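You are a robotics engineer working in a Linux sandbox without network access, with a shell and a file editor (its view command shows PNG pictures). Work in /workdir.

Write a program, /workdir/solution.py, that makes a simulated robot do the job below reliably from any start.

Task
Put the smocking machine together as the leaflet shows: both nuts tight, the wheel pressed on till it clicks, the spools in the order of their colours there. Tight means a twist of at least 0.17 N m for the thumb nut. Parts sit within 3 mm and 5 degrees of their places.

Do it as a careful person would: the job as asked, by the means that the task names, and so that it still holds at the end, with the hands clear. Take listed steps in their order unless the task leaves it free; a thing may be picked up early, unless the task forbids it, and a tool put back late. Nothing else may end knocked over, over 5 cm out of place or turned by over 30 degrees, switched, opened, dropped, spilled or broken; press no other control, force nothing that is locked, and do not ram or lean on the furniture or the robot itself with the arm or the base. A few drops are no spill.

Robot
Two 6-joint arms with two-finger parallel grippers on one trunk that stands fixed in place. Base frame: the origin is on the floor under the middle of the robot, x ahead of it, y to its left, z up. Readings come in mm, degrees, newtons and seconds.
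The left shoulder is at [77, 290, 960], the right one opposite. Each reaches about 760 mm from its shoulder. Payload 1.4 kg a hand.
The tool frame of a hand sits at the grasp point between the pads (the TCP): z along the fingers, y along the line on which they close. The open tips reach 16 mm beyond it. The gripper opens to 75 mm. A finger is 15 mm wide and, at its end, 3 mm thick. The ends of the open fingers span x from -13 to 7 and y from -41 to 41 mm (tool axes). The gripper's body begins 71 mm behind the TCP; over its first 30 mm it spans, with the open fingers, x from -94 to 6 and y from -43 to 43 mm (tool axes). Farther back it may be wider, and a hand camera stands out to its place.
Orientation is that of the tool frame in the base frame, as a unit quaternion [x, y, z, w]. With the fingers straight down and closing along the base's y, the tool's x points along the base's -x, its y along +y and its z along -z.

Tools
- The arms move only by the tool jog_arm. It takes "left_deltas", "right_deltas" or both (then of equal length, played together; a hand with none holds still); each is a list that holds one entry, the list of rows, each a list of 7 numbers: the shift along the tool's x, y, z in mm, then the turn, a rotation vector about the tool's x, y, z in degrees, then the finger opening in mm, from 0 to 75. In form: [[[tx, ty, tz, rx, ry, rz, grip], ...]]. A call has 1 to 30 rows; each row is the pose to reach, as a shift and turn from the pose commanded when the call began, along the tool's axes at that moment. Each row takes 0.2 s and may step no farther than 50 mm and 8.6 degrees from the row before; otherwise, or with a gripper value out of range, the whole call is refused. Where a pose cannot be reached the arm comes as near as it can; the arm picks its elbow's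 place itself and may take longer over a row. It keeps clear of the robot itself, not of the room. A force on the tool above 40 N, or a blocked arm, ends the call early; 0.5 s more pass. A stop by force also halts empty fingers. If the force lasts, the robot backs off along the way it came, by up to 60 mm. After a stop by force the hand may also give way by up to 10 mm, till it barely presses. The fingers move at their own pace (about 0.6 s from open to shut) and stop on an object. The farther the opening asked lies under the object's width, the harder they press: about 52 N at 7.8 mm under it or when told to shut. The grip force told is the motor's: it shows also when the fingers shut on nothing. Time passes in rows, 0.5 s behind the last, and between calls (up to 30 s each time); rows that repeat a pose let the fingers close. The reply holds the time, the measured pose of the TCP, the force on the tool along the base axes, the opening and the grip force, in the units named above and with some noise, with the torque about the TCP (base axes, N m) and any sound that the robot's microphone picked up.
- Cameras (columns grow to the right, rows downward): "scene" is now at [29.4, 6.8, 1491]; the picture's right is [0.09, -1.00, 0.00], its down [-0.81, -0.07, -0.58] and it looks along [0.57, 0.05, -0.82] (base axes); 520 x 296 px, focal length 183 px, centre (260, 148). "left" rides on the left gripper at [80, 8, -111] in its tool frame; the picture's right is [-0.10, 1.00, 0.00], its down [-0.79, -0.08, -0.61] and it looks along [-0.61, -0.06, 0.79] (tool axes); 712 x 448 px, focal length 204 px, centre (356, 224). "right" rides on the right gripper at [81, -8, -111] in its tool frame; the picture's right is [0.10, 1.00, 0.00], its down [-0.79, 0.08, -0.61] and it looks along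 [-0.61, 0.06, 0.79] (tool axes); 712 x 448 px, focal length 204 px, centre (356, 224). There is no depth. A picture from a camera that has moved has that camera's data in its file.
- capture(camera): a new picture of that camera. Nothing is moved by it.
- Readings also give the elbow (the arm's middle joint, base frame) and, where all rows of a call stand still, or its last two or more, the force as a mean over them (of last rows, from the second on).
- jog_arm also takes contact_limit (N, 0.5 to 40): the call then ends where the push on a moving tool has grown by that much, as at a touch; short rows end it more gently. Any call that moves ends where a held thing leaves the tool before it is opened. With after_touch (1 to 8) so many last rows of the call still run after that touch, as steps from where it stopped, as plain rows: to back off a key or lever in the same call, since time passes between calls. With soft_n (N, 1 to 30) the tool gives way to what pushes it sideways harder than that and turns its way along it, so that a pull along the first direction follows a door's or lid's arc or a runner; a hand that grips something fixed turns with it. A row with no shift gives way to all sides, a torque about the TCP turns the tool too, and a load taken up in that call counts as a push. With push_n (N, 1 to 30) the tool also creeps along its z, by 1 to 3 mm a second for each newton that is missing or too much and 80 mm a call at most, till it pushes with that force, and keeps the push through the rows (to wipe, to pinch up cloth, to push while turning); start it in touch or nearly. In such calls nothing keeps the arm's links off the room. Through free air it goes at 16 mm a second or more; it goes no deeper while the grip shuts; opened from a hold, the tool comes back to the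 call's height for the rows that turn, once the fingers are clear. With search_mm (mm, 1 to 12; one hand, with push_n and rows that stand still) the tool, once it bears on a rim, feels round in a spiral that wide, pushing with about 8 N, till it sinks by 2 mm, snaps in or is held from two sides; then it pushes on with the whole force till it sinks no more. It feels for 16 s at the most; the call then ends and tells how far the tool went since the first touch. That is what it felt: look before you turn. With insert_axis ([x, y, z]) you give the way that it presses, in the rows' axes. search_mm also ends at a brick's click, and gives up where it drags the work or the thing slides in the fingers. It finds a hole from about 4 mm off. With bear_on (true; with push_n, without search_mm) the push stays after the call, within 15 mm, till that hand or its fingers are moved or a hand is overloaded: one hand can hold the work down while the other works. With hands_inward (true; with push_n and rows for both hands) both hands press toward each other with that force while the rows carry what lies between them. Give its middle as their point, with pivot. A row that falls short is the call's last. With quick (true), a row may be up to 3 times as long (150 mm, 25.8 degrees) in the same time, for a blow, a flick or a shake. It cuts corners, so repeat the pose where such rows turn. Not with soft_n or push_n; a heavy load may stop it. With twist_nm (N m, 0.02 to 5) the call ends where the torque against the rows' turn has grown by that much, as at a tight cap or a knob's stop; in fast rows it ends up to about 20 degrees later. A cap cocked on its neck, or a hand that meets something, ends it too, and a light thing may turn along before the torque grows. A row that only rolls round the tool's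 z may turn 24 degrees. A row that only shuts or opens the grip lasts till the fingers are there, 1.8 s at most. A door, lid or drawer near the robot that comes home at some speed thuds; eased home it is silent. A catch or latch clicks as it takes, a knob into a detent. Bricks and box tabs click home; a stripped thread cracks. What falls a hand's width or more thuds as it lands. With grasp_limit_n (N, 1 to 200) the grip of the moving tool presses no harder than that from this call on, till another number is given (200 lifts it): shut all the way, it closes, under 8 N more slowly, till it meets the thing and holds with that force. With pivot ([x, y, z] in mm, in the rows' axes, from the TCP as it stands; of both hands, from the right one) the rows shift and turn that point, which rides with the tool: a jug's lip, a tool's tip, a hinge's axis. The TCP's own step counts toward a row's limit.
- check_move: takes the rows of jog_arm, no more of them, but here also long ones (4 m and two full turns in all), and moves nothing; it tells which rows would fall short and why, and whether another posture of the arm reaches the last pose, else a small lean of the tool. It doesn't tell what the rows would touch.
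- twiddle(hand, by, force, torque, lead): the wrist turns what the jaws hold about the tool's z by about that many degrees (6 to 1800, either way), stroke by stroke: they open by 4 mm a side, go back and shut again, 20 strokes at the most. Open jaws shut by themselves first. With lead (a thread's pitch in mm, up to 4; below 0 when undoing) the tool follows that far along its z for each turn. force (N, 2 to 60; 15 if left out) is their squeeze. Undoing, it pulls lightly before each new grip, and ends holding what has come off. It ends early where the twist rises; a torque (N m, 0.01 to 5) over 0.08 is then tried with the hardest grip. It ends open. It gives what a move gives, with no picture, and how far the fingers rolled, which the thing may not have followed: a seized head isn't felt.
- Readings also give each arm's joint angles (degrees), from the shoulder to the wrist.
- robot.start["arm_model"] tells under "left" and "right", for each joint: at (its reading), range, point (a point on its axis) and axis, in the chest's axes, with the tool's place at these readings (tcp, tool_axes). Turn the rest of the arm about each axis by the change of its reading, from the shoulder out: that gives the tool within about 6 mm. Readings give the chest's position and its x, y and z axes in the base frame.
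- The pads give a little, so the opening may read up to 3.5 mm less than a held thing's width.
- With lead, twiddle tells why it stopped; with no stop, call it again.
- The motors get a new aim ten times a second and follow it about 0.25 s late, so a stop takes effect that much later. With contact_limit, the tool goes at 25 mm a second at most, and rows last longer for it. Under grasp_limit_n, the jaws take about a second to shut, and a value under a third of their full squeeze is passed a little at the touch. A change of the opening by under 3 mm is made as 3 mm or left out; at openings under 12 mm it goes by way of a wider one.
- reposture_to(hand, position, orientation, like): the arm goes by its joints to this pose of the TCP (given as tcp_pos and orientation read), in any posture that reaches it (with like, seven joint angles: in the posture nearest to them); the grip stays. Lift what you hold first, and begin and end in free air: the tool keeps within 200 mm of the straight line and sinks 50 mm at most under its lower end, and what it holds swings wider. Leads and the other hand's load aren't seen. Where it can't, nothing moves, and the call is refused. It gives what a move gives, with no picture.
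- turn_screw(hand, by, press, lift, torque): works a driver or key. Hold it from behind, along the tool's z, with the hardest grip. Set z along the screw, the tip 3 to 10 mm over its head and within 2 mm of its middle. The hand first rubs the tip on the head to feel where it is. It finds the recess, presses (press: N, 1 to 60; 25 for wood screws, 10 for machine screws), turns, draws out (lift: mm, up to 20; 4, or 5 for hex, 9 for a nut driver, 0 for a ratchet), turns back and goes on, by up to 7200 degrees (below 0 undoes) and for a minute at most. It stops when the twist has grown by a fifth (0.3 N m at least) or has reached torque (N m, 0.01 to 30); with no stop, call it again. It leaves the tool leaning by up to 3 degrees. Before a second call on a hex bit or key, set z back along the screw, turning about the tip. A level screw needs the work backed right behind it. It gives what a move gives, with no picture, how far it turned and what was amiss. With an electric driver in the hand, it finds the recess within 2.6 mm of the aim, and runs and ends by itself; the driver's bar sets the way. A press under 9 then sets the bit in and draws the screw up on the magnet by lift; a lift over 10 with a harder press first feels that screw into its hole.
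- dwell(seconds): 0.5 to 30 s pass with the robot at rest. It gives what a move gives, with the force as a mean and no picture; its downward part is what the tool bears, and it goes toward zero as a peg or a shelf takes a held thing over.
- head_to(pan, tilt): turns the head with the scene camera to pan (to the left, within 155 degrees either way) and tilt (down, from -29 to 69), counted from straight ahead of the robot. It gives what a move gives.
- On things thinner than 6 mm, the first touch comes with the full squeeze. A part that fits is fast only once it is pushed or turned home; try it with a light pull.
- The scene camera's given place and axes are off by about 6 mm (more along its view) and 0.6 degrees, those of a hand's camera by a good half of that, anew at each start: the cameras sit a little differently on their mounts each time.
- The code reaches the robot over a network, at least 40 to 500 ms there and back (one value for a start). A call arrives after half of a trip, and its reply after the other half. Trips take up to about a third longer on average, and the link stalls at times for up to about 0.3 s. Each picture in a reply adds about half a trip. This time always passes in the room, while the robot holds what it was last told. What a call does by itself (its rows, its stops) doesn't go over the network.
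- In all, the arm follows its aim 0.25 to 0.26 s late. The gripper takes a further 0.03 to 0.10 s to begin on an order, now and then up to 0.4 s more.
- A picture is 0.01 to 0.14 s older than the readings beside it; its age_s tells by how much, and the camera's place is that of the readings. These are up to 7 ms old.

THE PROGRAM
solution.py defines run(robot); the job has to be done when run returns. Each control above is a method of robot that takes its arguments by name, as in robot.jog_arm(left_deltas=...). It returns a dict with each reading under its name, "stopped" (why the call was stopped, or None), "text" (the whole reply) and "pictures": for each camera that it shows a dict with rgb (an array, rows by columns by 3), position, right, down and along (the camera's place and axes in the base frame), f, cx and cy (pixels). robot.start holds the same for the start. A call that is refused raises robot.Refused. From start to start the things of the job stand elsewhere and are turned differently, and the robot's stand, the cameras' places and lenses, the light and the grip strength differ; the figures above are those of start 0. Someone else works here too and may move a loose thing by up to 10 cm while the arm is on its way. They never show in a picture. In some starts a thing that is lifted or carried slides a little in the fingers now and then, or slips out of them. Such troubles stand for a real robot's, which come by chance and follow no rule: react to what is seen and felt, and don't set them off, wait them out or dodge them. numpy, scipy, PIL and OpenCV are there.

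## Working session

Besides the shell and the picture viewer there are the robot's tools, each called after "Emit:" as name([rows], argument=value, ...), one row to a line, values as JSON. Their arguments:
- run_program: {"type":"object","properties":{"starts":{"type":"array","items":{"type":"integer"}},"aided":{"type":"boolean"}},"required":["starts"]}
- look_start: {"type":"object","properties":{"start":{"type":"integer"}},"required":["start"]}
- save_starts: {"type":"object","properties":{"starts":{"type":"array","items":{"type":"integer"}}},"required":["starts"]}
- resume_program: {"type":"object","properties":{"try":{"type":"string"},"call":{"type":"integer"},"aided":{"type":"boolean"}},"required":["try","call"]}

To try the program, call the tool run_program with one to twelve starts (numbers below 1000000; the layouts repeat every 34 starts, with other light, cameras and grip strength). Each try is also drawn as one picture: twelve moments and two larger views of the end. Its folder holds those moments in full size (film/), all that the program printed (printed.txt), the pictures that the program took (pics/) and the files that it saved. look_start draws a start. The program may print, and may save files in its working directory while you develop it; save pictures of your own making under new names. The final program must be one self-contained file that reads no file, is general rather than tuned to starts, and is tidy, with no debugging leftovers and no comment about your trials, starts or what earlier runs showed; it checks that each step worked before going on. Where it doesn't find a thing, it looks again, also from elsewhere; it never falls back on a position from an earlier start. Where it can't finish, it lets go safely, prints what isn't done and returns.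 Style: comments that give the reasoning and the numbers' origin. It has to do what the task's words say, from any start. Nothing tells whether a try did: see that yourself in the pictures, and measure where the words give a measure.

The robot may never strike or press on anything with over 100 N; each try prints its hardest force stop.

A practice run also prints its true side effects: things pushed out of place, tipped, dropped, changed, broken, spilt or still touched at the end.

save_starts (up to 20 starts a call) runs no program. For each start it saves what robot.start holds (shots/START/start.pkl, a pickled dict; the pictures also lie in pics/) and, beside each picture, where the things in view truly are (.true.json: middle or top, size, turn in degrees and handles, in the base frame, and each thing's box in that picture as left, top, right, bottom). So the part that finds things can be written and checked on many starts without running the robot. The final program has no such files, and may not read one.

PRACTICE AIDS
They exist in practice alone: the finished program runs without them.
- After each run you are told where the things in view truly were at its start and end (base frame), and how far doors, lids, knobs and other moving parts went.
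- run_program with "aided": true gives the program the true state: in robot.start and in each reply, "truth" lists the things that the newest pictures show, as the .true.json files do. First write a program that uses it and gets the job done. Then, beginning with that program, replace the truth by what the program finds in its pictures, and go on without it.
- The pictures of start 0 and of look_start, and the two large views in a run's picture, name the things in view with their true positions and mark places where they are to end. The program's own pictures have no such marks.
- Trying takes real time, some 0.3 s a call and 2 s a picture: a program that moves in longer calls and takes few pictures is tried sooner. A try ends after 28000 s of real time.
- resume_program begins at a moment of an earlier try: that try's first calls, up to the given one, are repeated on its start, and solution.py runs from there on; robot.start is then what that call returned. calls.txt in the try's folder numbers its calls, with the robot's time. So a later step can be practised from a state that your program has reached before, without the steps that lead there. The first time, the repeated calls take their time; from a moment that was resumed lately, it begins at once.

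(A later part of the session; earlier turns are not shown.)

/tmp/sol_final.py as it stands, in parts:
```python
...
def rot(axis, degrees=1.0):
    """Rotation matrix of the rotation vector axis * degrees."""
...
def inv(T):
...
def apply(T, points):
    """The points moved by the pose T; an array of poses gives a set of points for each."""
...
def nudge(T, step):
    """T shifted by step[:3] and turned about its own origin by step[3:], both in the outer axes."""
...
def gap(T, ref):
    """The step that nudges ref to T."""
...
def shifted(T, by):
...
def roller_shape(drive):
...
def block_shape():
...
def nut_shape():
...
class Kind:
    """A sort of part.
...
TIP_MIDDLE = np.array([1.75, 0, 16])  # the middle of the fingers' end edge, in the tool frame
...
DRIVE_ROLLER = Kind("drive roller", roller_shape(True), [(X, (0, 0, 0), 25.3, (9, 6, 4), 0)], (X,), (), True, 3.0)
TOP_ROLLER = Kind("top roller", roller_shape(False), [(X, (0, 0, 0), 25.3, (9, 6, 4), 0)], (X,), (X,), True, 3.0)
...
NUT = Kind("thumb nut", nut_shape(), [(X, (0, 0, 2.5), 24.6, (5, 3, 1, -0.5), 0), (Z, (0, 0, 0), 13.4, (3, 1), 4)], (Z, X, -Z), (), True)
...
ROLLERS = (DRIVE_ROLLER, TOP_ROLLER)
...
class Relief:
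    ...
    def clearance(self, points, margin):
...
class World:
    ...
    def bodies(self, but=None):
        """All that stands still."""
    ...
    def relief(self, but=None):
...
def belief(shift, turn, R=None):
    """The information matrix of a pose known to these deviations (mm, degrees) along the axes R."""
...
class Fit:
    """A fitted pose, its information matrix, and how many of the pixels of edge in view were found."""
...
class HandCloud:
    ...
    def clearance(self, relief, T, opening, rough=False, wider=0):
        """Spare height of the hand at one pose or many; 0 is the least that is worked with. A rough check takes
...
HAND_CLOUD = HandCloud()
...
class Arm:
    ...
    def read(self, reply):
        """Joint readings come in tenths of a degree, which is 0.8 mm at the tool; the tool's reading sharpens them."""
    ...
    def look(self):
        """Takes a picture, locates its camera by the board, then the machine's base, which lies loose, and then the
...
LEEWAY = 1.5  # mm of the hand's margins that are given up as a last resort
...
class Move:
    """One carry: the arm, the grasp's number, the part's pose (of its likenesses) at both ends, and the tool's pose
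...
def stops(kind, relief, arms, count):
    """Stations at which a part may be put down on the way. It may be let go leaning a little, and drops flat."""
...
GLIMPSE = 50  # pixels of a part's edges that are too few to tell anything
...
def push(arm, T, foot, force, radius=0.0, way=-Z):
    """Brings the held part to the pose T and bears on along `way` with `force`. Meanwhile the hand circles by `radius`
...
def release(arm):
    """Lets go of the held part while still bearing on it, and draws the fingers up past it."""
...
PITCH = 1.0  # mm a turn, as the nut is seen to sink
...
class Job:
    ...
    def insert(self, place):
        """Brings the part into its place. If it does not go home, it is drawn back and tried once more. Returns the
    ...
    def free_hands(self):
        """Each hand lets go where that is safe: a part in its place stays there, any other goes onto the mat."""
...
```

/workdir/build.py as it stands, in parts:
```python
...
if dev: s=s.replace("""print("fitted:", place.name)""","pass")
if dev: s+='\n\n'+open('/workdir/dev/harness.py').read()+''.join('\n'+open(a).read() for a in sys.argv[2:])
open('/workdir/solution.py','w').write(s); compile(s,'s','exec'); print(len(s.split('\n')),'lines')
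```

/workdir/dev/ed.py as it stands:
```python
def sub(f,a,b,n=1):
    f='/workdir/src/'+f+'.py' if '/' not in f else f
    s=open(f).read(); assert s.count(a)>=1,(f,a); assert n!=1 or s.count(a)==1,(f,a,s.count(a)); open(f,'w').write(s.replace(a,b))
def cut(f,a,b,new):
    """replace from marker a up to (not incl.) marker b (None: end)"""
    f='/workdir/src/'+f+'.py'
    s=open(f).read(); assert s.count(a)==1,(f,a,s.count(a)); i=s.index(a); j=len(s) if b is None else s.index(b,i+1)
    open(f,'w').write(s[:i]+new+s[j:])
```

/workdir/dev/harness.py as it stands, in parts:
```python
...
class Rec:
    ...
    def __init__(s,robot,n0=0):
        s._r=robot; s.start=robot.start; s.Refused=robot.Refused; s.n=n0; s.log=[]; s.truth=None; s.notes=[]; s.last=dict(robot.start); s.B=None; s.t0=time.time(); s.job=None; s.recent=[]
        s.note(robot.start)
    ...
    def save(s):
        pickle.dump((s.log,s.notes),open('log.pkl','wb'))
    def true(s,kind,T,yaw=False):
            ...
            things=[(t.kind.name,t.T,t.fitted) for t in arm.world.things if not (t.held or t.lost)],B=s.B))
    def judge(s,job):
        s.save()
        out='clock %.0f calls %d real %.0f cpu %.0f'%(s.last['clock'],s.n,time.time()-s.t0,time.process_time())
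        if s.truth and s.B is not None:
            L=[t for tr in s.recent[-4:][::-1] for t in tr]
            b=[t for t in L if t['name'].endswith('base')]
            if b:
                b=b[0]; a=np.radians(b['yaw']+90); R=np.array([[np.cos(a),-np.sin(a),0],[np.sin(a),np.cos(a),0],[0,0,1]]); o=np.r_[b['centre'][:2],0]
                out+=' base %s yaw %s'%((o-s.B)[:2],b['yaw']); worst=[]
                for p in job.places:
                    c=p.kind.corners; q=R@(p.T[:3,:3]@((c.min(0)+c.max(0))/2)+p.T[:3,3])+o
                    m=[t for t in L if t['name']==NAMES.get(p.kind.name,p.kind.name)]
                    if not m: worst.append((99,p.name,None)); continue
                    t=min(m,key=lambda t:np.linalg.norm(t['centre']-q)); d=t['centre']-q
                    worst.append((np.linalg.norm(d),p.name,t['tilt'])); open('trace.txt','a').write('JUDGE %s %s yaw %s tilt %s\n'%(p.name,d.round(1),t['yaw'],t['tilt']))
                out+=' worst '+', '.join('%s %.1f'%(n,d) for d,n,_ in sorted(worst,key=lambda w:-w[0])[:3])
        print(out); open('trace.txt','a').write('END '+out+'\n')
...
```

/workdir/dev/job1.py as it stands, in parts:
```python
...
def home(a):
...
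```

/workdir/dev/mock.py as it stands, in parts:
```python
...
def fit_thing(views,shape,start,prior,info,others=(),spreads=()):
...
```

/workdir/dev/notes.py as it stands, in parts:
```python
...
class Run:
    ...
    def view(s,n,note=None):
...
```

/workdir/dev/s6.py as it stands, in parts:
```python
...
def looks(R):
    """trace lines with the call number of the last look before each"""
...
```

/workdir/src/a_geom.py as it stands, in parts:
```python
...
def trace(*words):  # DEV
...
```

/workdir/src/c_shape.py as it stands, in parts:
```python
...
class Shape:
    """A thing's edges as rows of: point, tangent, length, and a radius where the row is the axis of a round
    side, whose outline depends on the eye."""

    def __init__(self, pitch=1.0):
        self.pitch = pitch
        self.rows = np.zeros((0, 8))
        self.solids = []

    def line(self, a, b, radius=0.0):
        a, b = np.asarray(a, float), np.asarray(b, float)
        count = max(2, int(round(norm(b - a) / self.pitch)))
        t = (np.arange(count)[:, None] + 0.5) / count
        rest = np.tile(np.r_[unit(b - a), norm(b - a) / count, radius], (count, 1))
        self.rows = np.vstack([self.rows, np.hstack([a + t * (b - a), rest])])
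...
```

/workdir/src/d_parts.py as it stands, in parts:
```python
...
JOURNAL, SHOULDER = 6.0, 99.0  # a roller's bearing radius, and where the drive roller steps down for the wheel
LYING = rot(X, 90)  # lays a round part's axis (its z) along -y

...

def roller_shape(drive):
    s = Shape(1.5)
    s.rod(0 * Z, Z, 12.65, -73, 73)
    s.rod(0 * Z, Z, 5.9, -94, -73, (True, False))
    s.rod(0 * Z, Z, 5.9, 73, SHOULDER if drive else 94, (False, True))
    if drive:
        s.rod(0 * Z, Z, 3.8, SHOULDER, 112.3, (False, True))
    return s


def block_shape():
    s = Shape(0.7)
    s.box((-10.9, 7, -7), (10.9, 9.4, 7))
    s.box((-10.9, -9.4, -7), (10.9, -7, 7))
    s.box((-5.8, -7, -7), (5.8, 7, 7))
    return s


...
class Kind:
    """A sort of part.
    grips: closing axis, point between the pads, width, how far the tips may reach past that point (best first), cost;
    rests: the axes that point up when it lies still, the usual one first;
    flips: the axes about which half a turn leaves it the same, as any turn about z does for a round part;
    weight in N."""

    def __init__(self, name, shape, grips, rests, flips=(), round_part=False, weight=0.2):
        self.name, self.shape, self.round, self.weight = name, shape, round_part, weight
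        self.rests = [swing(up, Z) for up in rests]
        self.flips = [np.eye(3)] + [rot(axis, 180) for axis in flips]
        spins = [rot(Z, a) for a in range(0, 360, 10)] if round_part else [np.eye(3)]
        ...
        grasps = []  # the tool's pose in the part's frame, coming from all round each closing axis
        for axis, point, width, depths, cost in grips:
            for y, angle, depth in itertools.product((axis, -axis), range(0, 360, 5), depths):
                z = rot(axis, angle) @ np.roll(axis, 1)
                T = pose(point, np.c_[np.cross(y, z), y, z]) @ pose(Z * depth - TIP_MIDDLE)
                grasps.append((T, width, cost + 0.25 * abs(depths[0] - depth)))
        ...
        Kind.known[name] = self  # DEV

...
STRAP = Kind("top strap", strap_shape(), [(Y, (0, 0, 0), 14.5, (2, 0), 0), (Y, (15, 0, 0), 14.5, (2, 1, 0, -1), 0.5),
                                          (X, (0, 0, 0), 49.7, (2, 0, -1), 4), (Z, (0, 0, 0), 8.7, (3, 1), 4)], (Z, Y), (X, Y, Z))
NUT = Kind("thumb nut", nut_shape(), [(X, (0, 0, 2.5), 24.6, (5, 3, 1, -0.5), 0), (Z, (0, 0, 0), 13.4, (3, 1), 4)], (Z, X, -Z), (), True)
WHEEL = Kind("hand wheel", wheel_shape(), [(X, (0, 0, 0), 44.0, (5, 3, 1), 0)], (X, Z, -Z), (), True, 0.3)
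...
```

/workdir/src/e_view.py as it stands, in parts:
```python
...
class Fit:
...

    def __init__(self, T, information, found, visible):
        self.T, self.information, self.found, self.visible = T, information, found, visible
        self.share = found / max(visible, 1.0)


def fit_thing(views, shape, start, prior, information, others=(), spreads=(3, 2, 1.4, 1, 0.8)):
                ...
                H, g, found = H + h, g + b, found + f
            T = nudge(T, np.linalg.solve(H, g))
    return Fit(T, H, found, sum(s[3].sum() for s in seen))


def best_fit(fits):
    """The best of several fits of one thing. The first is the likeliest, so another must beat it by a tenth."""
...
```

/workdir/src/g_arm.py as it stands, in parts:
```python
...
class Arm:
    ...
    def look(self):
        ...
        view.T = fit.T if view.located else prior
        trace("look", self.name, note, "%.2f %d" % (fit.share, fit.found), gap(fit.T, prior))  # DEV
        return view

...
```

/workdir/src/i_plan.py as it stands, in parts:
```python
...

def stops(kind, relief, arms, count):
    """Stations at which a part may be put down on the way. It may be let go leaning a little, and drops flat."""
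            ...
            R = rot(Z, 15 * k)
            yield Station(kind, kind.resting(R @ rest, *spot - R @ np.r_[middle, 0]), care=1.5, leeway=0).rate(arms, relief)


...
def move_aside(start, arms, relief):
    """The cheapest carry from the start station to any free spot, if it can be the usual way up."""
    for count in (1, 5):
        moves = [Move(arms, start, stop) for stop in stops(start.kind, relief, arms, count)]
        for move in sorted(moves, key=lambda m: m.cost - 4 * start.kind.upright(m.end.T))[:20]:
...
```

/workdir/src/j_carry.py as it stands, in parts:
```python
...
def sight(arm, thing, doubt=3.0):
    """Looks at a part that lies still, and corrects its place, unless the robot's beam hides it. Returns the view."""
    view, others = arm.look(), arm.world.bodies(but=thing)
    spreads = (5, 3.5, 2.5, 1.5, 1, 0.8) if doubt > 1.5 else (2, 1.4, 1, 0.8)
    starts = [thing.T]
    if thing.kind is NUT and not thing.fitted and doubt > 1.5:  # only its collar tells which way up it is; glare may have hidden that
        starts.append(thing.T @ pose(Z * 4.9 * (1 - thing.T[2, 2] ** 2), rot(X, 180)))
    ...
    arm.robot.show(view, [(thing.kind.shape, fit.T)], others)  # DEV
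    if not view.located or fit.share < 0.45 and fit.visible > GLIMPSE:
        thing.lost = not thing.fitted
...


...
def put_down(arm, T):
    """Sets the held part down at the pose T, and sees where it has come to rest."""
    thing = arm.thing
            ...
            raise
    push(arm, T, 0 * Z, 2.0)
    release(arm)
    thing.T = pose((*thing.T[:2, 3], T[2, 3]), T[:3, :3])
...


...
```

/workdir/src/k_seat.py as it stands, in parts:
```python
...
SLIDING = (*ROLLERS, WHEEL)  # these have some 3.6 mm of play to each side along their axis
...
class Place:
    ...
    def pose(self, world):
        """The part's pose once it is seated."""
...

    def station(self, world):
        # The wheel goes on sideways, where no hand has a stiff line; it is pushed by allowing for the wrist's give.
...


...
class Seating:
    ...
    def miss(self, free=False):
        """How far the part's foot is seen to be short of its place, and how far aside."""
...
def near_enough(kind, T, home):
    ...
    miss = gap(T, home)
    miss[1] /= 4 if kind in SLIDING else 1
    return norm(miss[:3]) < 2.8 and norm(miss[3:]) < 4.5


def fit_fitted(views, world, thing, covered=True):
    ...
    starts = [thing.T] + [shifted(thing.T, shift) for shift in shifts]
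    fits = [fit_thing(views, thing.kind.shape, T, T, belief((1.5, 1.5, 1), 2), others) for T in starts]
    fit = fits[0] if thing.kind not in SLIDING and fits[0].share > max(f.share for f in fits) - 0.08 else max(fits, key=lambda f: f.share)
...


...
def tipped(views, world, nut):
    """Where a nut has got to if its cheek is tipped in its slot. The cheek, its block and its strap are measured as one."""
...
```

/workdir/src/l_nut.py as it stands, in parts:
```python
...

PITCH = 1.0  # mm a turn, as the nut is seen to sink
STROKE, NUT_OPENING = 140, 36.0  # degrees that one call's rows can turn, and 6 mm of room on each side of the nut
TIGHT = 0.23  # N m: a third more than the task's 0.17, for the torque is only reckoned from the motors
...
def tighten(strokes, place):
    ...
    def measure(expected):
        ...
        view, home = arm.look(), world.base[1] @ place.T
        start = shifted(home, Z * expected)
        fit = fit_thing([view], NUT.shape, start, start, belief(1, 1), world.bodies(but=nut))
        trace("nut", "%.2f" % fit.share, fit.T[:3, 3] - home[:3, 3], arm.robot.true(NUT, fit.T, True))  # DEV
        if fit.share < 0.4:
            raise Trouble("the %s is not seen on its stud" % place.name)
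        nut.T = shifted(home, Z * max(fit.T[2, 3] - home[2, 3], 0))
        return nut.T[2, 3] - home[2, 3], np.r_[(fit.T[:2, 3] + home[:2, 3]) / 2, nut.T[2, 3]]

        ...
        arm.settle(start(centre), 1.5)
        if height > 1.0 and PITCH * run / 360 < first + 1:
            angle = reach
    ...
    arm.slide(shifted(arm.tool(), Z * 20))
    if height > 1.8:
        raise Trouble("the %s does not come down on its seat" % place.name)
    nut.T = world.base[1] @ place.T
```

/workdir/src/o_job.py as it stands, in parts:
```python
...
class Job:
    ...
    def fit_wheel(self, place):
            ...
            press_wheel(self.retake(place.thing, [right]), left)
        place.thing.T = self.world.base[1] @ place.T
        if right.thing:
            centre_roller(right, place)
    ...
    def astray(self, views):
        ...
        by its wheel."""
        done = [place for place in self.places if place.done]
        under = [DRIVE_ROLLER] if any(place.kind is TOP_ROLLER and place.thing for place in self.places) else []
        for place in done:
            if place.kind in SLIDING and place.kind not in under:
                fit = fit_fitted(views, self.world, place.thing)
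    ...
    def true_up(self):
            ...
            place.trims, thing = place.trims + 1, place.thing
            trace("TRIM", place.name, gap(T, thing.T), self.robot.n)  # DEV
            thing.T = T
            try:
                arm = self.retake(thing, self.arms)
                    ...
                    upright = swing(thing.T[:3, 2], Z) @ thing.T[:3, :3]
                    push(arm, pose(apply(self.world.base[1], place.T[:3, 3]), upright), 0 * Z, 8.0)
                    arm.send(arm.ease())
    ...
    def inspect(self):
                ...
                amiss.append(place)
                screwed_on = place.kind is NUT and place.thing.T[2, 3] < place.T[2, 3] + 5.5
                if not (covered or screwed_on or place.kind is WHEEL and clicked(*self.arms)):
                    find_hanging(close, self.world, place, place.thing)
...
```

View /tmp/a.png

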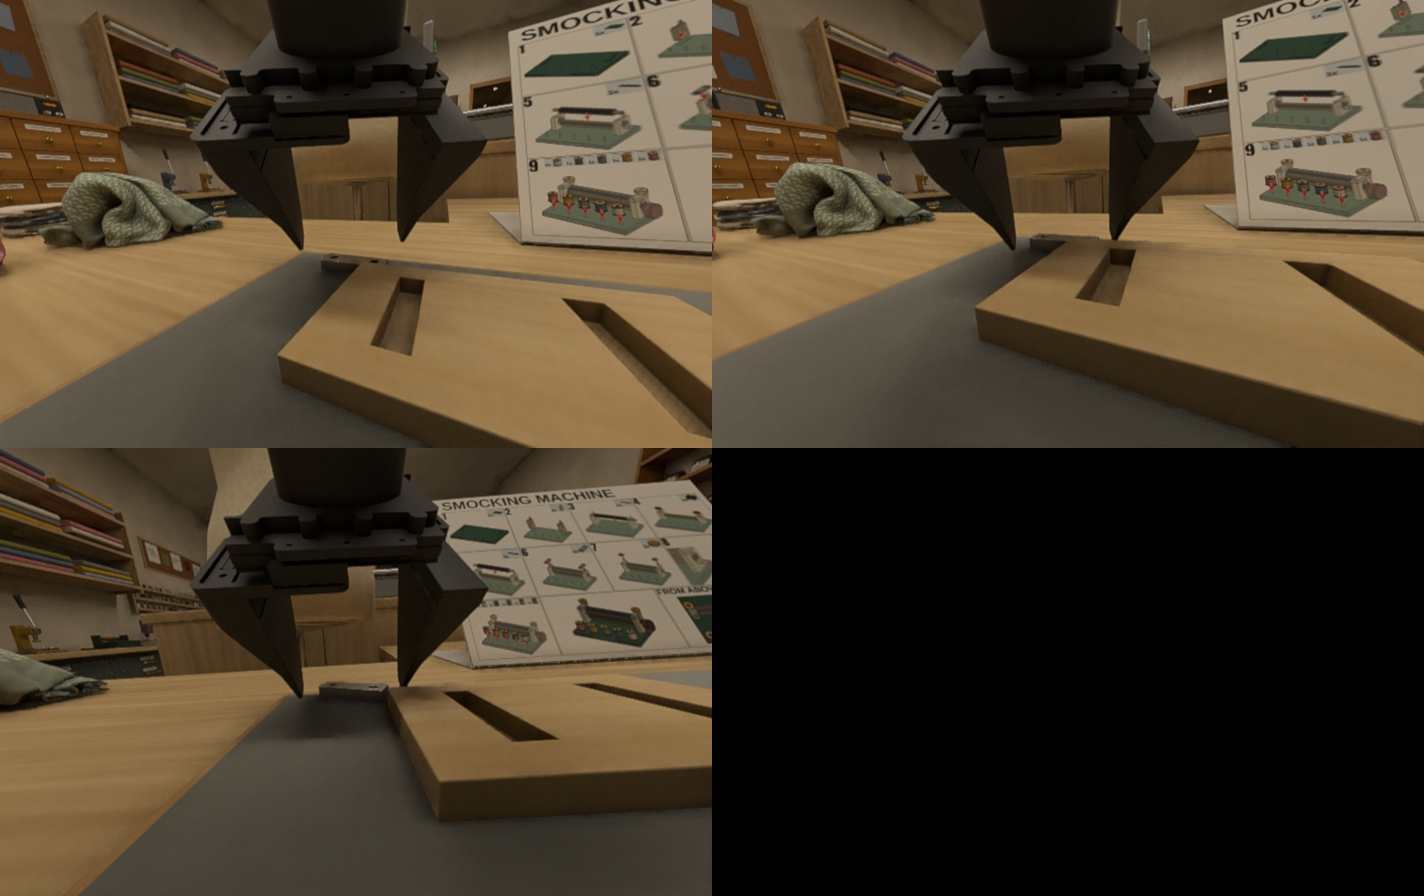

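```bash
cd /workdir; cat src/f_hand.py; cat dev/p5.py | head -40; grep -h "width.* 49\.[67] " runs/03[234]_*/trace.txt | cut -c1-30 | sort | uniq -c
```

```text
from f_board import *
from b_joints import *
# ----------------------------------------------------------------------------
# The hand's own shape, in the tool frame, as one hand's camera shows the other hand
# ----------------------------------------------------------------------------

FULL_OPENING = 75.0
TIP, TIP_FRONT, TIP_REAR = 16.0, 7.5, -4.0
# A finger is a wedge. For each level z: its front and rear edge (x), and its inner and outer face (y, from the pad).
FINGER = [(TIP, TIP_FRONT, TIP_REAR, 0, 2.5), (-14, 8, -35, 0.5, 7), (-36, 8.5, -62, 2, 16), (-52, 9, -90, 2.5, 22),
          (-70, 9, -90, 2.5, 22)]
# The two outlines of a finger that its own camera sees against the table.
FINGER_OUTLINES = [[(7.78, 1.89, 14.13), (8.03, 6.86, -14.26), (8.35, 12.25, -28), (8.67, 21.7, -51.6)],
                   [(-2.83, -0.12, 15), (-17.12, -0.04, 0), (-34.77, 1.15, -20)], [(-2.83, 0.3, 16.13), (-2.83, 1.5, 16.13)]]


def finger_solids(opening, sides=(1, -1), fatter=0.0):
    return [Solid([(x, side * (opening / 2 + y), z + fatter) for z, front, rear, inner, outer in levels
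                   for x in (front + fatter, rear - fatter) for y in (inner - fatter, outer + fatter)])
            for side in sides for levels in zip(FINGER, FINGER[1:])]


def body_solids():
    return [Solid(box_corners((-94, -50, -85), (8, 50, -60))), Solid(box_corners((-76, -32, -200), (-12, 32, -85)))]


def hand_screen(opening):
    """What the hand hides from its camera, with a rim for the picture's blur."""
    shape = Shape()
    shape.solids = finger_solids(opening, fatter=0.7) + body_solids()
    return shape


def beam_screen():
    """What the robot's beam hides, with a rim for the errors of the arm's readings."""
    shape = Shape()
    shape.box((0, -BEAM[1], 800), BEAM + 3, edges=False)
    return shape


def finger_outlines(opening):
    shape = Shape()
    for side, outline in itertools.product((1, -1), FINGER_OUTLINES):
        corners = (np.array(outline) + Y * opening / 2) * [1, side, 1]
        for a, b in zip(corners, corners[1:]):
            shape.line(a, b)
    return shape


class HandCloud:
    """Points on the hand for clearance checks: dense on the fingertips, which work within a millimetre or two
    of other things, and sparse on the rest, which keeps well away."""

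    def __init__(self):
        tip, *root = finger_solids(0, (1,))
        housing = apply(pose((80, 0, -110), rot(Y, -37.5)), box_corners((-23, -32, -26), (23, 32, 2)))
        strut = box_corners((-12, -16, -130), (75, 16, -118))
        rest = body_solids() + [Solid(housing), Solid(strut)]
        self.fine = tip.cloud(2.5), np.vstack([s.cloud(7.0) for s in root]), np.vstack([s.cloud(12.0) for s in rest])
        self.rough = tip.corners, np.vstack([s.corners for s in root]), np.vstack([s.corners for s in rest])

    def points(self, opening, rough=False):
        tip, root, rest = self.rough if rough else self.fine
        return [np.vstack([p + Y * opening / 2, (p + Y * opening / 2) * [1, -1, 1]]) for p in (tip, root)] + [rest]

    def clearance(self, relief, T, opening, rough=False, wider=0):
        """Spare height of the hand at one pose or many; 0 is the least that is worked with. A rough check takes
        the corners only: quick, and right wherever it finds no room."""
        margins = ((1, 1.0), (3, 3.0), (8, 6.0))  # sideways and below: for the tips, the fingers' roots, the rest
        return np.min([relief.clearance(apply(T, points), beside + wider) - below
                       for points, (beside, below) in zip(self.points(opening, rough), margins)], axis=0)


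HAND_CLOUD = HandCloud()
from p1 import *
def state(s,upto,leaf,seed=None):
    job,w=setup(s,seed); w.scenery=[(LEAFLET,pose((leaf[0],leaf[1],741),rot(Z,leaf[2])))]
    for p in job.places[:upto]:
        th=min([t for t in w.loose() if t.kind is p.kind],key=lambda t:norm(t.T[:3,3]-p.T[:3,3])); th.T=p.T; th.fitted=True; p.thing=th
    return job,w
def plan(job,w,place,th,say=True):
    out=[]
    for hop in range(5):
        goal=place.station(w); rel=w.relief(but=th); st=pick_station(th,job.arms,rel)
        if say:
            k=np.unravel_index(st.costs.argmin(),st.costs.shape); T=st.tools[k[1:]]
            print('  start',th.T[:3,3].round(),th.T[2,:3].round(1),np.isfinite(st.costs).sum((1,2)),'%.1f'%st.costs.min(),'z',T[:3,2].round(2),'y',T[:3,1].round(2),'tilts',sorted(set(np.degrees(np.arccos(-st.tools[np.isfinite(st.costs).any(0)][:,2,2])).round().astype(int).tolist())))
        try: m=next_move(th,goal,job.arms,rel)
        except Trouble as e: out.append('FAIL'); break
        out.append('%s%.0f'%(m.arm.name[0],m.cost)); th.T=m.left
        if m.end is goal: break
    return out
if __name__=='__main__':
  for s,leaf,T in ((15,(209.66,-114.38,9.66),None),(12,(190.4,-80.1,5.69),pose((172.6,-163.5,746.8),rot(X,180)))):
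    for seed in (None,1,2):
        job,w=state(s,9,leaf,seed); th=[t for t in w.loose() if t.kind is NUT][0]
        if T is not None: th.T=T
        print(s,seed,plan(job,w,job.places[9],th))
      1   width 0.0 49.7 [-2.97 -0.69 
      1   width 13.8 49.7 [-5.96 -0.82
      1   width 48.8 49.7 [ 1.7   1.51
      1   width 48.9 49.7 [-1.51  0.72
      1   width 48.9 49.7 [-1.87  0.88
      1   width 49.0 49.7 [ 0.96 -0.42
      1   width 49.0 49.7 [ 1.24  1.1 
      1   width 49.0 49.7 [-0.25  0.2 
      1   width 49.0 49.7 [-1.02  1.85
      1   width 49.0 49.7 [-1.51  0.79
      1   width 49.0 49.7 [-4.77 -5.93
      1   width 54.2 49.7 [ 6.99 -1.22
      1   width 54.2 49.7 [2.04 0.17 1
```

```bash
cd /workdir; sed -n '/class Shape/,$p' src/c_shape.py | sed -n 1,12p; python - <<'E'
import sys; sys.path.insert(0,'dev')
from ed import *
# faint shapes
sub('c_shape','''    side, whose outline depends on the eye."""

    def __init__(self, pitch=1.0):
        self.pitch = pitch
''','''    side, whose outline depends on the eye. plain: the part of them that shows even in dim light."""

    def __init__(self, pitch=1.0, plain=1.0):
        self.pitch, self.plain = pitch, plain
''')
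sub('d_parts','''def roller_shape(drive):
    s = Shape(1.5)''','''def roller_shape(drive):
    s = Shape(1.5, DARK)''')
sub('d_parts','''def block_shape():
    s = Shape(0.7)''','''def block_shape():
    s = Shape(0.7, DARK)''')
sub('d_parts','''LYING = rot''','''DARK = 0.8  # of the rollers' and the blocks' edges, a fifth is black on black
LYING = rot''')
sub('e_view','''    def __init__(self, T, information, found, visible):
        self.T, self.information, self.found, self.visible = T, information, found, visible
        self.share = found / max(visible, 1.0)''','''    def __init__(self, T, information, found, visible, plain=1.0):
        self.T, self.information, self.found, self.visible = T, information, found, visible
        self.share = found / max(visible * plain, 1.0)''')
sub('e_view','''            T = nudge(T, np.linalg.solve(H, g))
    return Fit(T, H, found, sum(s[3].sum() for s in seen))


def best_fit''','''            T = nudge(T, np.linalg.solve(H, g))
    return Fit(T, H, found, sum(s[3].sum() for s in seen), shape.plain)


def best_fit''')
# sight
sub('j_carry','''    view, others = arm.look(), arm.world.bodies(but=thing)
    spreads''','''    view, others = arm.look(), arm.world.bodies(but=thing)
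    if view.located and thing.fitted and thing.kind in ROLLERS:  # one close view of its flutes tells less than is known
        return view
    spreads''')
sub('j_carry','''    if not view.located or fit.share < 0.45 and fit.visible > GLIMPSE:''','''    least = 0.45 if doubt > 1.5 else 0.3  # a part that has just been seen may now lie in the hand's shadow
    if not view.located or fit.share < least and fit.visible > GLIMPSE:''')
# fitted rollers
sub('k_seat','''    fits = [fit_thing(views, thing.kind.shape, T, T, belief((1.5, 1.5, 1), 2), others) for T in starts]''','''    # A roller's flutes would fit its outline at any height, so it is taken to lie in its bearings.
    information = belief((0.1, 1.5, 0.1), 0.05) if thing.kind in ROLLERS else belief((1.5, 1.5, 1), 2)
    fits = [fit_thing(views, thing.kind.shape, T, T, information, others) for T in starts]''')
sub('k_seat','''    miss[1] /= 4 if kind in SLIDING else 1
''','''    miss[1] /= 4 if kind in SLIDING else 1
    miss[3:] -= kind.round * home[:3, 2] * (miss[3:] @ home[:3, 2])
''')
# nut
sub('l_nut','''        start = shifted(home, Z * expected)
        fit = fit_thing([view], NUT.shape, start, start, belief(1, 1), world.bodies(but=nut))''','''        nut.T = shifted(home, Z * expected)
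        start = tipped([view], world, nut)  # one view tells its height only if the stud's place is known
        fit = fit_thing([view], NUT.shape, start, start, belief((0.15, 0.15, 1), 1), world.bodies(but=nut))''')
sub('l_nut','if fit.share < 0.4:','if fit.share < 0.35:')
sub('l_nut','np.r_[(fit.T[:2, 3] + home[:2, 3]) / 2, nut.T[2, 3]]','np.r_[fit.T[:2, 3], nut.T[2, 3]]')
sub('l_nut','if height > 1.0 and','if height > 1.2 and')
sub('l_nut','''    if height > 1.8:
        raise''','''    if height > 2.2:
        raise''')
sub('k_seat','''    def station(self, world):''','''    def screwed_on(self):
        """Whether its nut has gone down the thread by a turn or more."""
        return self.kind is NUT and self.thing is not None and self.thing.T[2, 3] < self.T[2, 3] + self.short - PITCH

    def station(self, world):''')
sub('l_nut','''PITCH = 1.0  # mm a turn, as the nut is seen to sink
''','')
sub('d_parts','''DARK = 0.8''','''PITCH = 1.0  # of the studs' thread, as a nut is seen to sink
DARK = 0.8''')
sub('o_job','''        done = [place for place in self.places if place.done]
        under = [DRIVE_ROLLER] if any(place.kind is TOP_ROLLER and place.thing for place in self.places) else []
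        for place in done:
            if place.kind in SLIDING and place.kind not in under:''','''        under = [DRIVE_ROLLER] if any(place.kind is TOP_ROLLER and place.thing for place in self.places) else []
        for place in self.places:
            if place.done and place.kind in SLIDING and place.kind not in under:''')
sub('o_job','''        for place in done:
            if place.kind is NUT:''','''        for place in self.places:
            if place.screwed_on():''')
sub('o_job','''            trace("TRIM", place.name, gap(T, thing.T), self.robot.n)  # DEV
            thing.T = T
''','''            trace("TRIM", place.name, gap(T, thing.T), self.robot.n)  # DEV
            home, thing.T = inv(self.world.base[1]) @ thing.T, T
''')
sub('o_job','pose(apply(self.world.base[1], place.T[:3, 3]), upright)','pose(apply(self.world.base[1], home[:3, 3]), upright)')
sub('o_job','''            thing.T = self.world.base[1] @ place.T
            self.free_hands()''','''            thing.T = self.world.base[1] @ home
            self.free_hands()''')
sub('o_job','''                screwed_on = place.kind is NUT and place.thing.T[2, 3] < place.T[2, 3] + 5.5
                if not (covered or screwed_on or''','''                if not (covered or place.screwed_on() or''')
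# grasps
sub('d_parts','''    grips: closing axis, point between the pads, width, how far the tips may reach past that point (best first), cost;''','''    grips: closing axis, point between the pads, width, how far the tips may reach past that point (best first), cost,
    and perhaps how far they may be set off sideways: tilted fingers then reach past it without meeting the mat;''')
sub('d_parts','''        for axis, point, width, depths, cost in grips:
            for y, angle, depth in itertools.product((axis, -axis), range(0, 360, 5), depths):
                z = rot(axis, angle) @ np.roll(axis, 1)
                T = pose(point, np.c_[np.cross(y, z), y, z]) @ pose(Z * depth - TIP_MIDDLE)''','''        for axis, point, width, depths, cost, *offsets in grips:
            for y, angle, depth, offset in itertools.product((axis, -axis), range(0, 360, 5), depths, offsets or [0]):
                z = rot(axis, angle) @ np.roll(axis, 1)
                T = pose(point, np.c_[np.cross(y, z), y, z]) @ pose(X * offset + Z * depth - TIP_MIDDLE)''')
sub('d_parts','''                                          (X, (0, 0, 0), 49.7, (2, 0, -1), 4), (Z, (0, 0, 0), 8.7, (3, 1), 4)], (Z, Y), (X, Y, Z))''','''                                          (X, (0, 0, 0), 49.7, (2, 0), 4), (X, (0, 0, 0), 49.7, (2,), 4.2, 3.3, -3.3),
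                                          (Z, (0, 0, 0), 8.7, (3, 1), 4)], (Z, Y), (X, Y, Z))''')
sub('d_parts','''NUT = Kind("thumb nut", nut_shape(), [(X, (0, 0, 2.5), 24.6, (5, 3, 1, -0.5), 0), (Z, (0, 0, 0), 13.4, (3, 1), 4)], (Z, X, -Z), (), True)''','''NUT = Kind("thumb nut", nut_shape(), [(X, (0, 0, 2.5), 24.6, (5, 3, 1), 0), (X, (0, 0, 2.5), 24.6, (2,), 1.2, 3.3, -3.3),
                                      (Z, (0, 0, 0), 13.4, (3, 1), 4)], (Z, X, -Z), (), True)''')
sub('i_plan','def stops(kind, relief, arms, count):','def stops(kind, relief, arms, count, leeway=0):')
sub('i_plan','care=1.5, leeway=0)','care=1.5, leeway=leeway)')
sub('i_plan','''    for count in (1, 5):
        moves = [Move(arms, start, stop) for stop in stops(start.kind, relief, arms, count)]''','''    for count, leeway in ((1, 0), (5, 0), (5, 4 * LEEWAY)):
        moves = [Move(arms, start, stop) for stop in stops(start.kind, relief, arms, count, leeway)]''')
sub('j_carry','''    """Sets the held part down at the pose T, and sees where it has come to rest."""''','''    """Sets the held part down at the pose T, or as near over it as the fingers get, and sees where it has come to rest."""''')
sub('j_carry','''    push(arm, T, 0 * Z, 2.0)
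    release(arm)''','''    room = HAND_CLOUD.clearance(arm.world.relief(), T @ inv(arm.grasp), arm.width)
    push(arm, shifted(T, Z * np.clip(-room - 1, 0, 6)), 0 * Z, 2.0)
    release(arm)''')
sub('g_arm','''        trace("look", self.name, note''','''        self.robot.looked(self, view)  # DEV
        trace("look", self.name, note''')
s=open('dev/harness.py').read()
s=s.replace("    def judge(s,job):","""    def looked(s,arm,view):
        s.looks.append(dict(n=s.n,arm=arm.name,T=view.T,located=view.located,mount=arm.mount,width=arm.width,base=arm.world.base[1],B=s.B,scenery=[T for _,T in arm.world.scenery],
            things=[(t.kind.name,t.T,t.fitted,t.held,t.lost,t.leaning) for t in arm.world.things]))
    def judge(s,job):""").replace("s.notes=[];","s.notes=[]; s.looks=[];").replace("pickle.dump((s.log,s.notes),open('log.pkl','wb'))","pickle.dump((s.log,s.notes),open('log.pkl','wb')); pickle.dump(s.looks,open('looks.pkl','wb'))")
open('dev/harness.py','w').write(s)
E
grep -n "def held\|def show\|class .*Rec\|def true" dev/*.py | head
```

```text
class Shape:
    """A thing's edges as rows of: point, tangent, length, and a radius where the row is the axis of a round
    side, whose outline depends on the eye."""

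    def __init__(self, pitch=1.0):
        self.pitch = pitch
        self.rows = np.zeros((0, 8))
        self.solids = []

    def line(self, a, b, radius=0.0):
        a, b = np.asarray(a, float), np.asarray(b, float)
        count = max(2, int(round(norm(b - a) / self.pitch)))
dev/ba.py:3:class Rec(Shape):
dev/e1.py:252:sub('/workdir/dev/harness.py','''    def judge(s,job):''','''    def held(s,arm,view,free):
dev/harness.py:4:class Rec:
dev/harness.py:31:    def true(s,kind,T,yaw=False):
dev/harness.py:38:    def held(s,arm,view,free):
dev/harness.py:61:    def show(s,view,things,others=(),T=None,r=56):
```

```bash
cd /workdir; for r in 255 253 268 242; do echo "== $r"; grep -n "=====\|  rim\|  seat\|AGAIN\|TROUBLE\|DONE\|  hold" runs/034_start$r/trace.txt | awk '/=====/{buf=""} {buf=buf"\n"$0} /AGAIN|TROUBLE.*(go in|jams|sit right)/{print buf; buf=""}' | grep -v "  hold" | cut -c1-140 | head -48; done
```

```text
== 255

170:===== bearing block [-84.23 291.9  756.19] left 2.7 to [ 25. -85. 800.] call 128
201:  rim 27 [0. 0. 0.] 26.8 [-5.4  6.   6.4] [ 2.25 -3.14  0.  ]
210:  rim 27 [-1.41  1.96  0.  ] 26.6 [-3.8  1.3  9.2] [-1.75 -2.32  0.  ]
218:  rim 27 [-0.73  2.85  0.  ] 27.1 [-4.2  4.7 10. ] [-0.19  3.69  0.  ]
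226:  rim 27 [-1.97  1.96  0.  ] 26.9 [-6.5  4.7  7.7] [-2.36  0.    0.  ]
234:  rim 27 [0.84 1.72 0.  ] 26.8 [ 1.1 -1.3  9.9] [ 1.54 -0.99  0.  ]
243:  rim 27 [-0.36  3.3   0.  ] 27.1 [-0.1 -0.3  8.9] [1.34 1.65 0.  ]
252:  rim 27 [-0.81  0.66  0.  ] 26.8 [-6.8  5.2  7.1] [-0.4  -1.77  0.  ]
261:  rim 27 [-3.23  2.29  0.  ] 27.0 [-1.9  2.3 10.8] [-3.3   4.64  0.  ]
269:  rim 27 [2.03 1.24 0.  ] 26.7 [ 0.9 -1.9 10.3] [ 1.71 -2.05  0.  ]
270:AGAIN right bearing block the bearing block does not go in 186

281:  rim 27 [0. 0. 0.] 26.6 [-6.7  5.9  6.5] [ 0.03 -3.62  0.  ]
289:  rim 27 [-0.02  2.26  0.  ] 27.0 [-0.4 -0.5  9.6] [-0.37  1.83  0.  ]
297:  rim 27 [0.12 1.56 0.  ] 26.8 [-0.3 -0.3  7.2] [ 0.21 -1.22  0.  ]
305:  rim 27 [-1.23  2.02  0.  ] 27.0 [-5.7  6.2  7.8] [-2.08  0.87  0.  ]
313:  rim 27 [1.53 1.61 0.  ] 26.8 [-4.1  3.7  8.1] [ 0.76 -1.38  0.  ]
322:  rim 27 [0.46 3.25 0.  ] 27.0 [-4.9  4.4  8.7] [0.31 2.26 0.  ]
330:  rim 27 [0.18 0.52 0.  ] 27.0 [-5.5  6.8  6.9] [0.97 0.13 0.  ]
339:  rim 27 [-2.43  1.88  0.  ] 26.9 [-6.7  5.9  6.7] [-2.32 -0.26  0.  ]
347:  rim 27 [2.72 1.43 0.  ] 26.8 [-7.1  5.2  7.9] [ 1.48 -0.58  0.  ]
348:AGAIN right bearing block the bearing block does not go in 227

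349:TROUBLE right bearing block the bearing block does not go in 228 464.4
== 253

335:===== bearing block [ 29.92 395.01 756.13] left 3.5 to [ 24.81  85.25 799.97] call 254
359:  rim 27 [0. 0. 0.] 26.8 [-1.9  1.2  6.2] [ 0.23 -4.02  0.  ]
367:  rim 27 [-0.14  2.51  0.  ] 27.0 [ 4.6 -4.7  7. ] [ 3.06 -3.    0.  ]
375:  rim 27 [-1.32  3.47  0.  ] 27.1 [-1.   0.2  7.6] [1.33 0.7  0.  ]
384:  rim 27 [-2.99  3.38  0.  ] 27.3 [-3.   1.3  4.9] [-0.53 -0.22  0.  ]
392:  rim 27 [-0.56  3.24  0.  ] 27.2 [-2.4  1.1  4.7] [2.55 0.08 0.  ]
400:  rim 27 [-1.98  4.61  0.  ] 27.3 [-9.2  5.2  4. ] [0.4  2.62 0.  ]
408:  rim 27 [-2.23  1.82  0.  ] 27.1 [-2.2  0.6  5.4] [-0.14 -2.7   0.  ]
416:  rim 27 [-4.71  3.5   0.  ] 27.2 [-4.5  3.2  4.3] [-1.48 -0.49  0.  ]
424:  rim 27 [0.34 3.17 0.  ] 27.0 [-4.7  3.2  4.4] [3.12 0.4  0.  ]
425:AGAIN left bearing block the bearing block does not go in 306
== 268

176:===== bearing block [  6.79 365.93 756.26] left 4.2 to [ 24.64 -84.79 800.  ] call 137
202:  rim 27 [0. 0. 0.] 18.9 [-5.2  4.9 -1.8] [-1.31  0.15  0.  ]
206:  seat 7.0 [-6.4  8.7  0.7]
210:  seat 6.8 [-2.  -0.4 10.1]
214:  seat 6.9 [-4.7  1.8  8.6]
218:  seat 6.8 [-7.6  6.2  8. ]
222:  seat 6.8 [-4.1  0.3  8.8]
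223:AGAIN right bearing block the bearing block jams 170

234:  rim 27 [0. 0. 0.] 15.5 [ 1.3 -0.2 -2.4] [-1.66  0.6   0.  ]
238:  seat 6.7 [-2.9  1.5  5.8]
242:  seat 6.7 [-8.5  6.5  9.2]
246:  seat 6.6 [-9.   5.4  9.4]
250:  seat 6.6 [-3.  -1.2 10.8]
254:  seat 6.6 [-8.3  7.4  8.1]
255:AGAIN right bearing block the bearing block jams 189

256:TROUBLE right bearing block the bearing block jams 190 395.6

944:===== thumb nut [-202.95   43.85  746.99] left 2.4 to [ 41.8   84.67 835.46] call 695
976:  rim 8.7 [0. 0. 0.] 9.1 [-3.8 -0.2  6.6] [-0.13 -0.08  0.  ]
984:  rim 8.7 [0.08 0.05 0.  ] 3.2 [-5.8  6.7  2.6] [-1.52 -2.15  0.  ]
994:  rim 8.7 [0.66 0.87 0.  ] 5.7 [-1.9  0.6  2.7] [ 0.13 -3.43  0.  ]
1002:  rim 8.7 [1.63 2.66 0.  ] 6.8 [ 1.7 -3.2  3.4] [0.13 1.79 0.  ]
1006:  seat 6.8 [ 4.5 -5.5  7.9]
1019:TROUBLE left thumb nut the left thumb nut does not sit right 745 1736.8
== 242

80:===== cheek [ 49.9  285.35 750.8 ] left 1.5 to [ 25.07  84.93 752.99] call 75
102:  rim 12 [0. 0. 0.] 13.1 [-6.   3.8  5. ] [ 1.75 -0.1   0.  ]
110:  rim 12 [-1.09  0.06  0.  ] 12.7 [-3.9  3.4  6.7] [ 0.49 -0.19  0.  ]
118:  rim 12 [-1.28  0.13  0.  ] 13.0 [-7.4  6.7  5.3] [ 1.41 -0.21  0.  ]
126:  rim 12 [-2.97  0.28  0.  ] 12.9 [-7.   7.6  4.8] [-0.87 -0.07  0.  ]
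134:  rim 12 [-0.47  0.14  0.  ] 12.9 [-8.4  5.9  5.4] [ 1.2  -0.06  0.  ]
142:  rim 12 [-1.66  1.52  0.  ] 12.8 [ 2.7 -2.8  7.8] [ 2.11 -0.23  0.  ]
150:  rim 12 [-2.15 -0.84  0.  ] 13.0 [-8.4  6.7  5.7] [ 0.12 -0.26  0.  ]
158:  rim 12 [-4.68  0.49  0.  ] 13.2 [-2.6  0.7  6.6] [-2.97 -0.19  0.  ]
166:  rim 12 [0.55 0.18 0.  ] 12.6 [-8.3  6.   5.9] [ 1.31 -0.23  0.  ]
167:AGAIN left cheek the cheek does not go in 123

178:  rim 12 [0. 0. 0.] 12.9 [ 1.  -0.3  7.2] [ 1.39 -0.21  0.  ]
186:  rim 12 [-0.87  0.13  0.  ] 12.8 [-0.8  0.5  7.6] [-0.08 -0.25  0.  ]
194:  rim 12 [-0.84  0.23  0.  ] 12.9 [-4.4  3.2  6.8] [ 0.11 -0.07  0.  ]
202:  rim 12 [-2.16  0.34  0.  ] 12.8 [-4.2  4.1  6. ] [-0.31 -0.06  0.  ]
210:  rim 12 [0.22 0.19 0.  ] 12.7 [-5.4  3.6  6.4] [ 1.92 -0.15  0.  ]
218:  rim 12 [-1.11  1.59  0.  ] 12.8 [-7.9  5.7  5.6] [ 1.78 -0.26  0.  ]
226:  rim 12 [-1.54 -0.77  0.  ] 12.8 [-7.2  5.3  5.5] [ 1.01 -0.34  0.  ]
234:  rim 12 [-4.19  0.57  0.  ] 13.0 [ 4.2 -4.   9.5] [-1.55 -0.19  0.  ]
242:  rim 12 [0.88 0.27 0.  ] 12.7 [-0.9  0.4  7.1] [ 2.63 -0.23  0.  ]
243:AGAIN left cheek the cheek does not go in 162

244:TROUBLE left cheek the cheek does not go in 163 379.9
```

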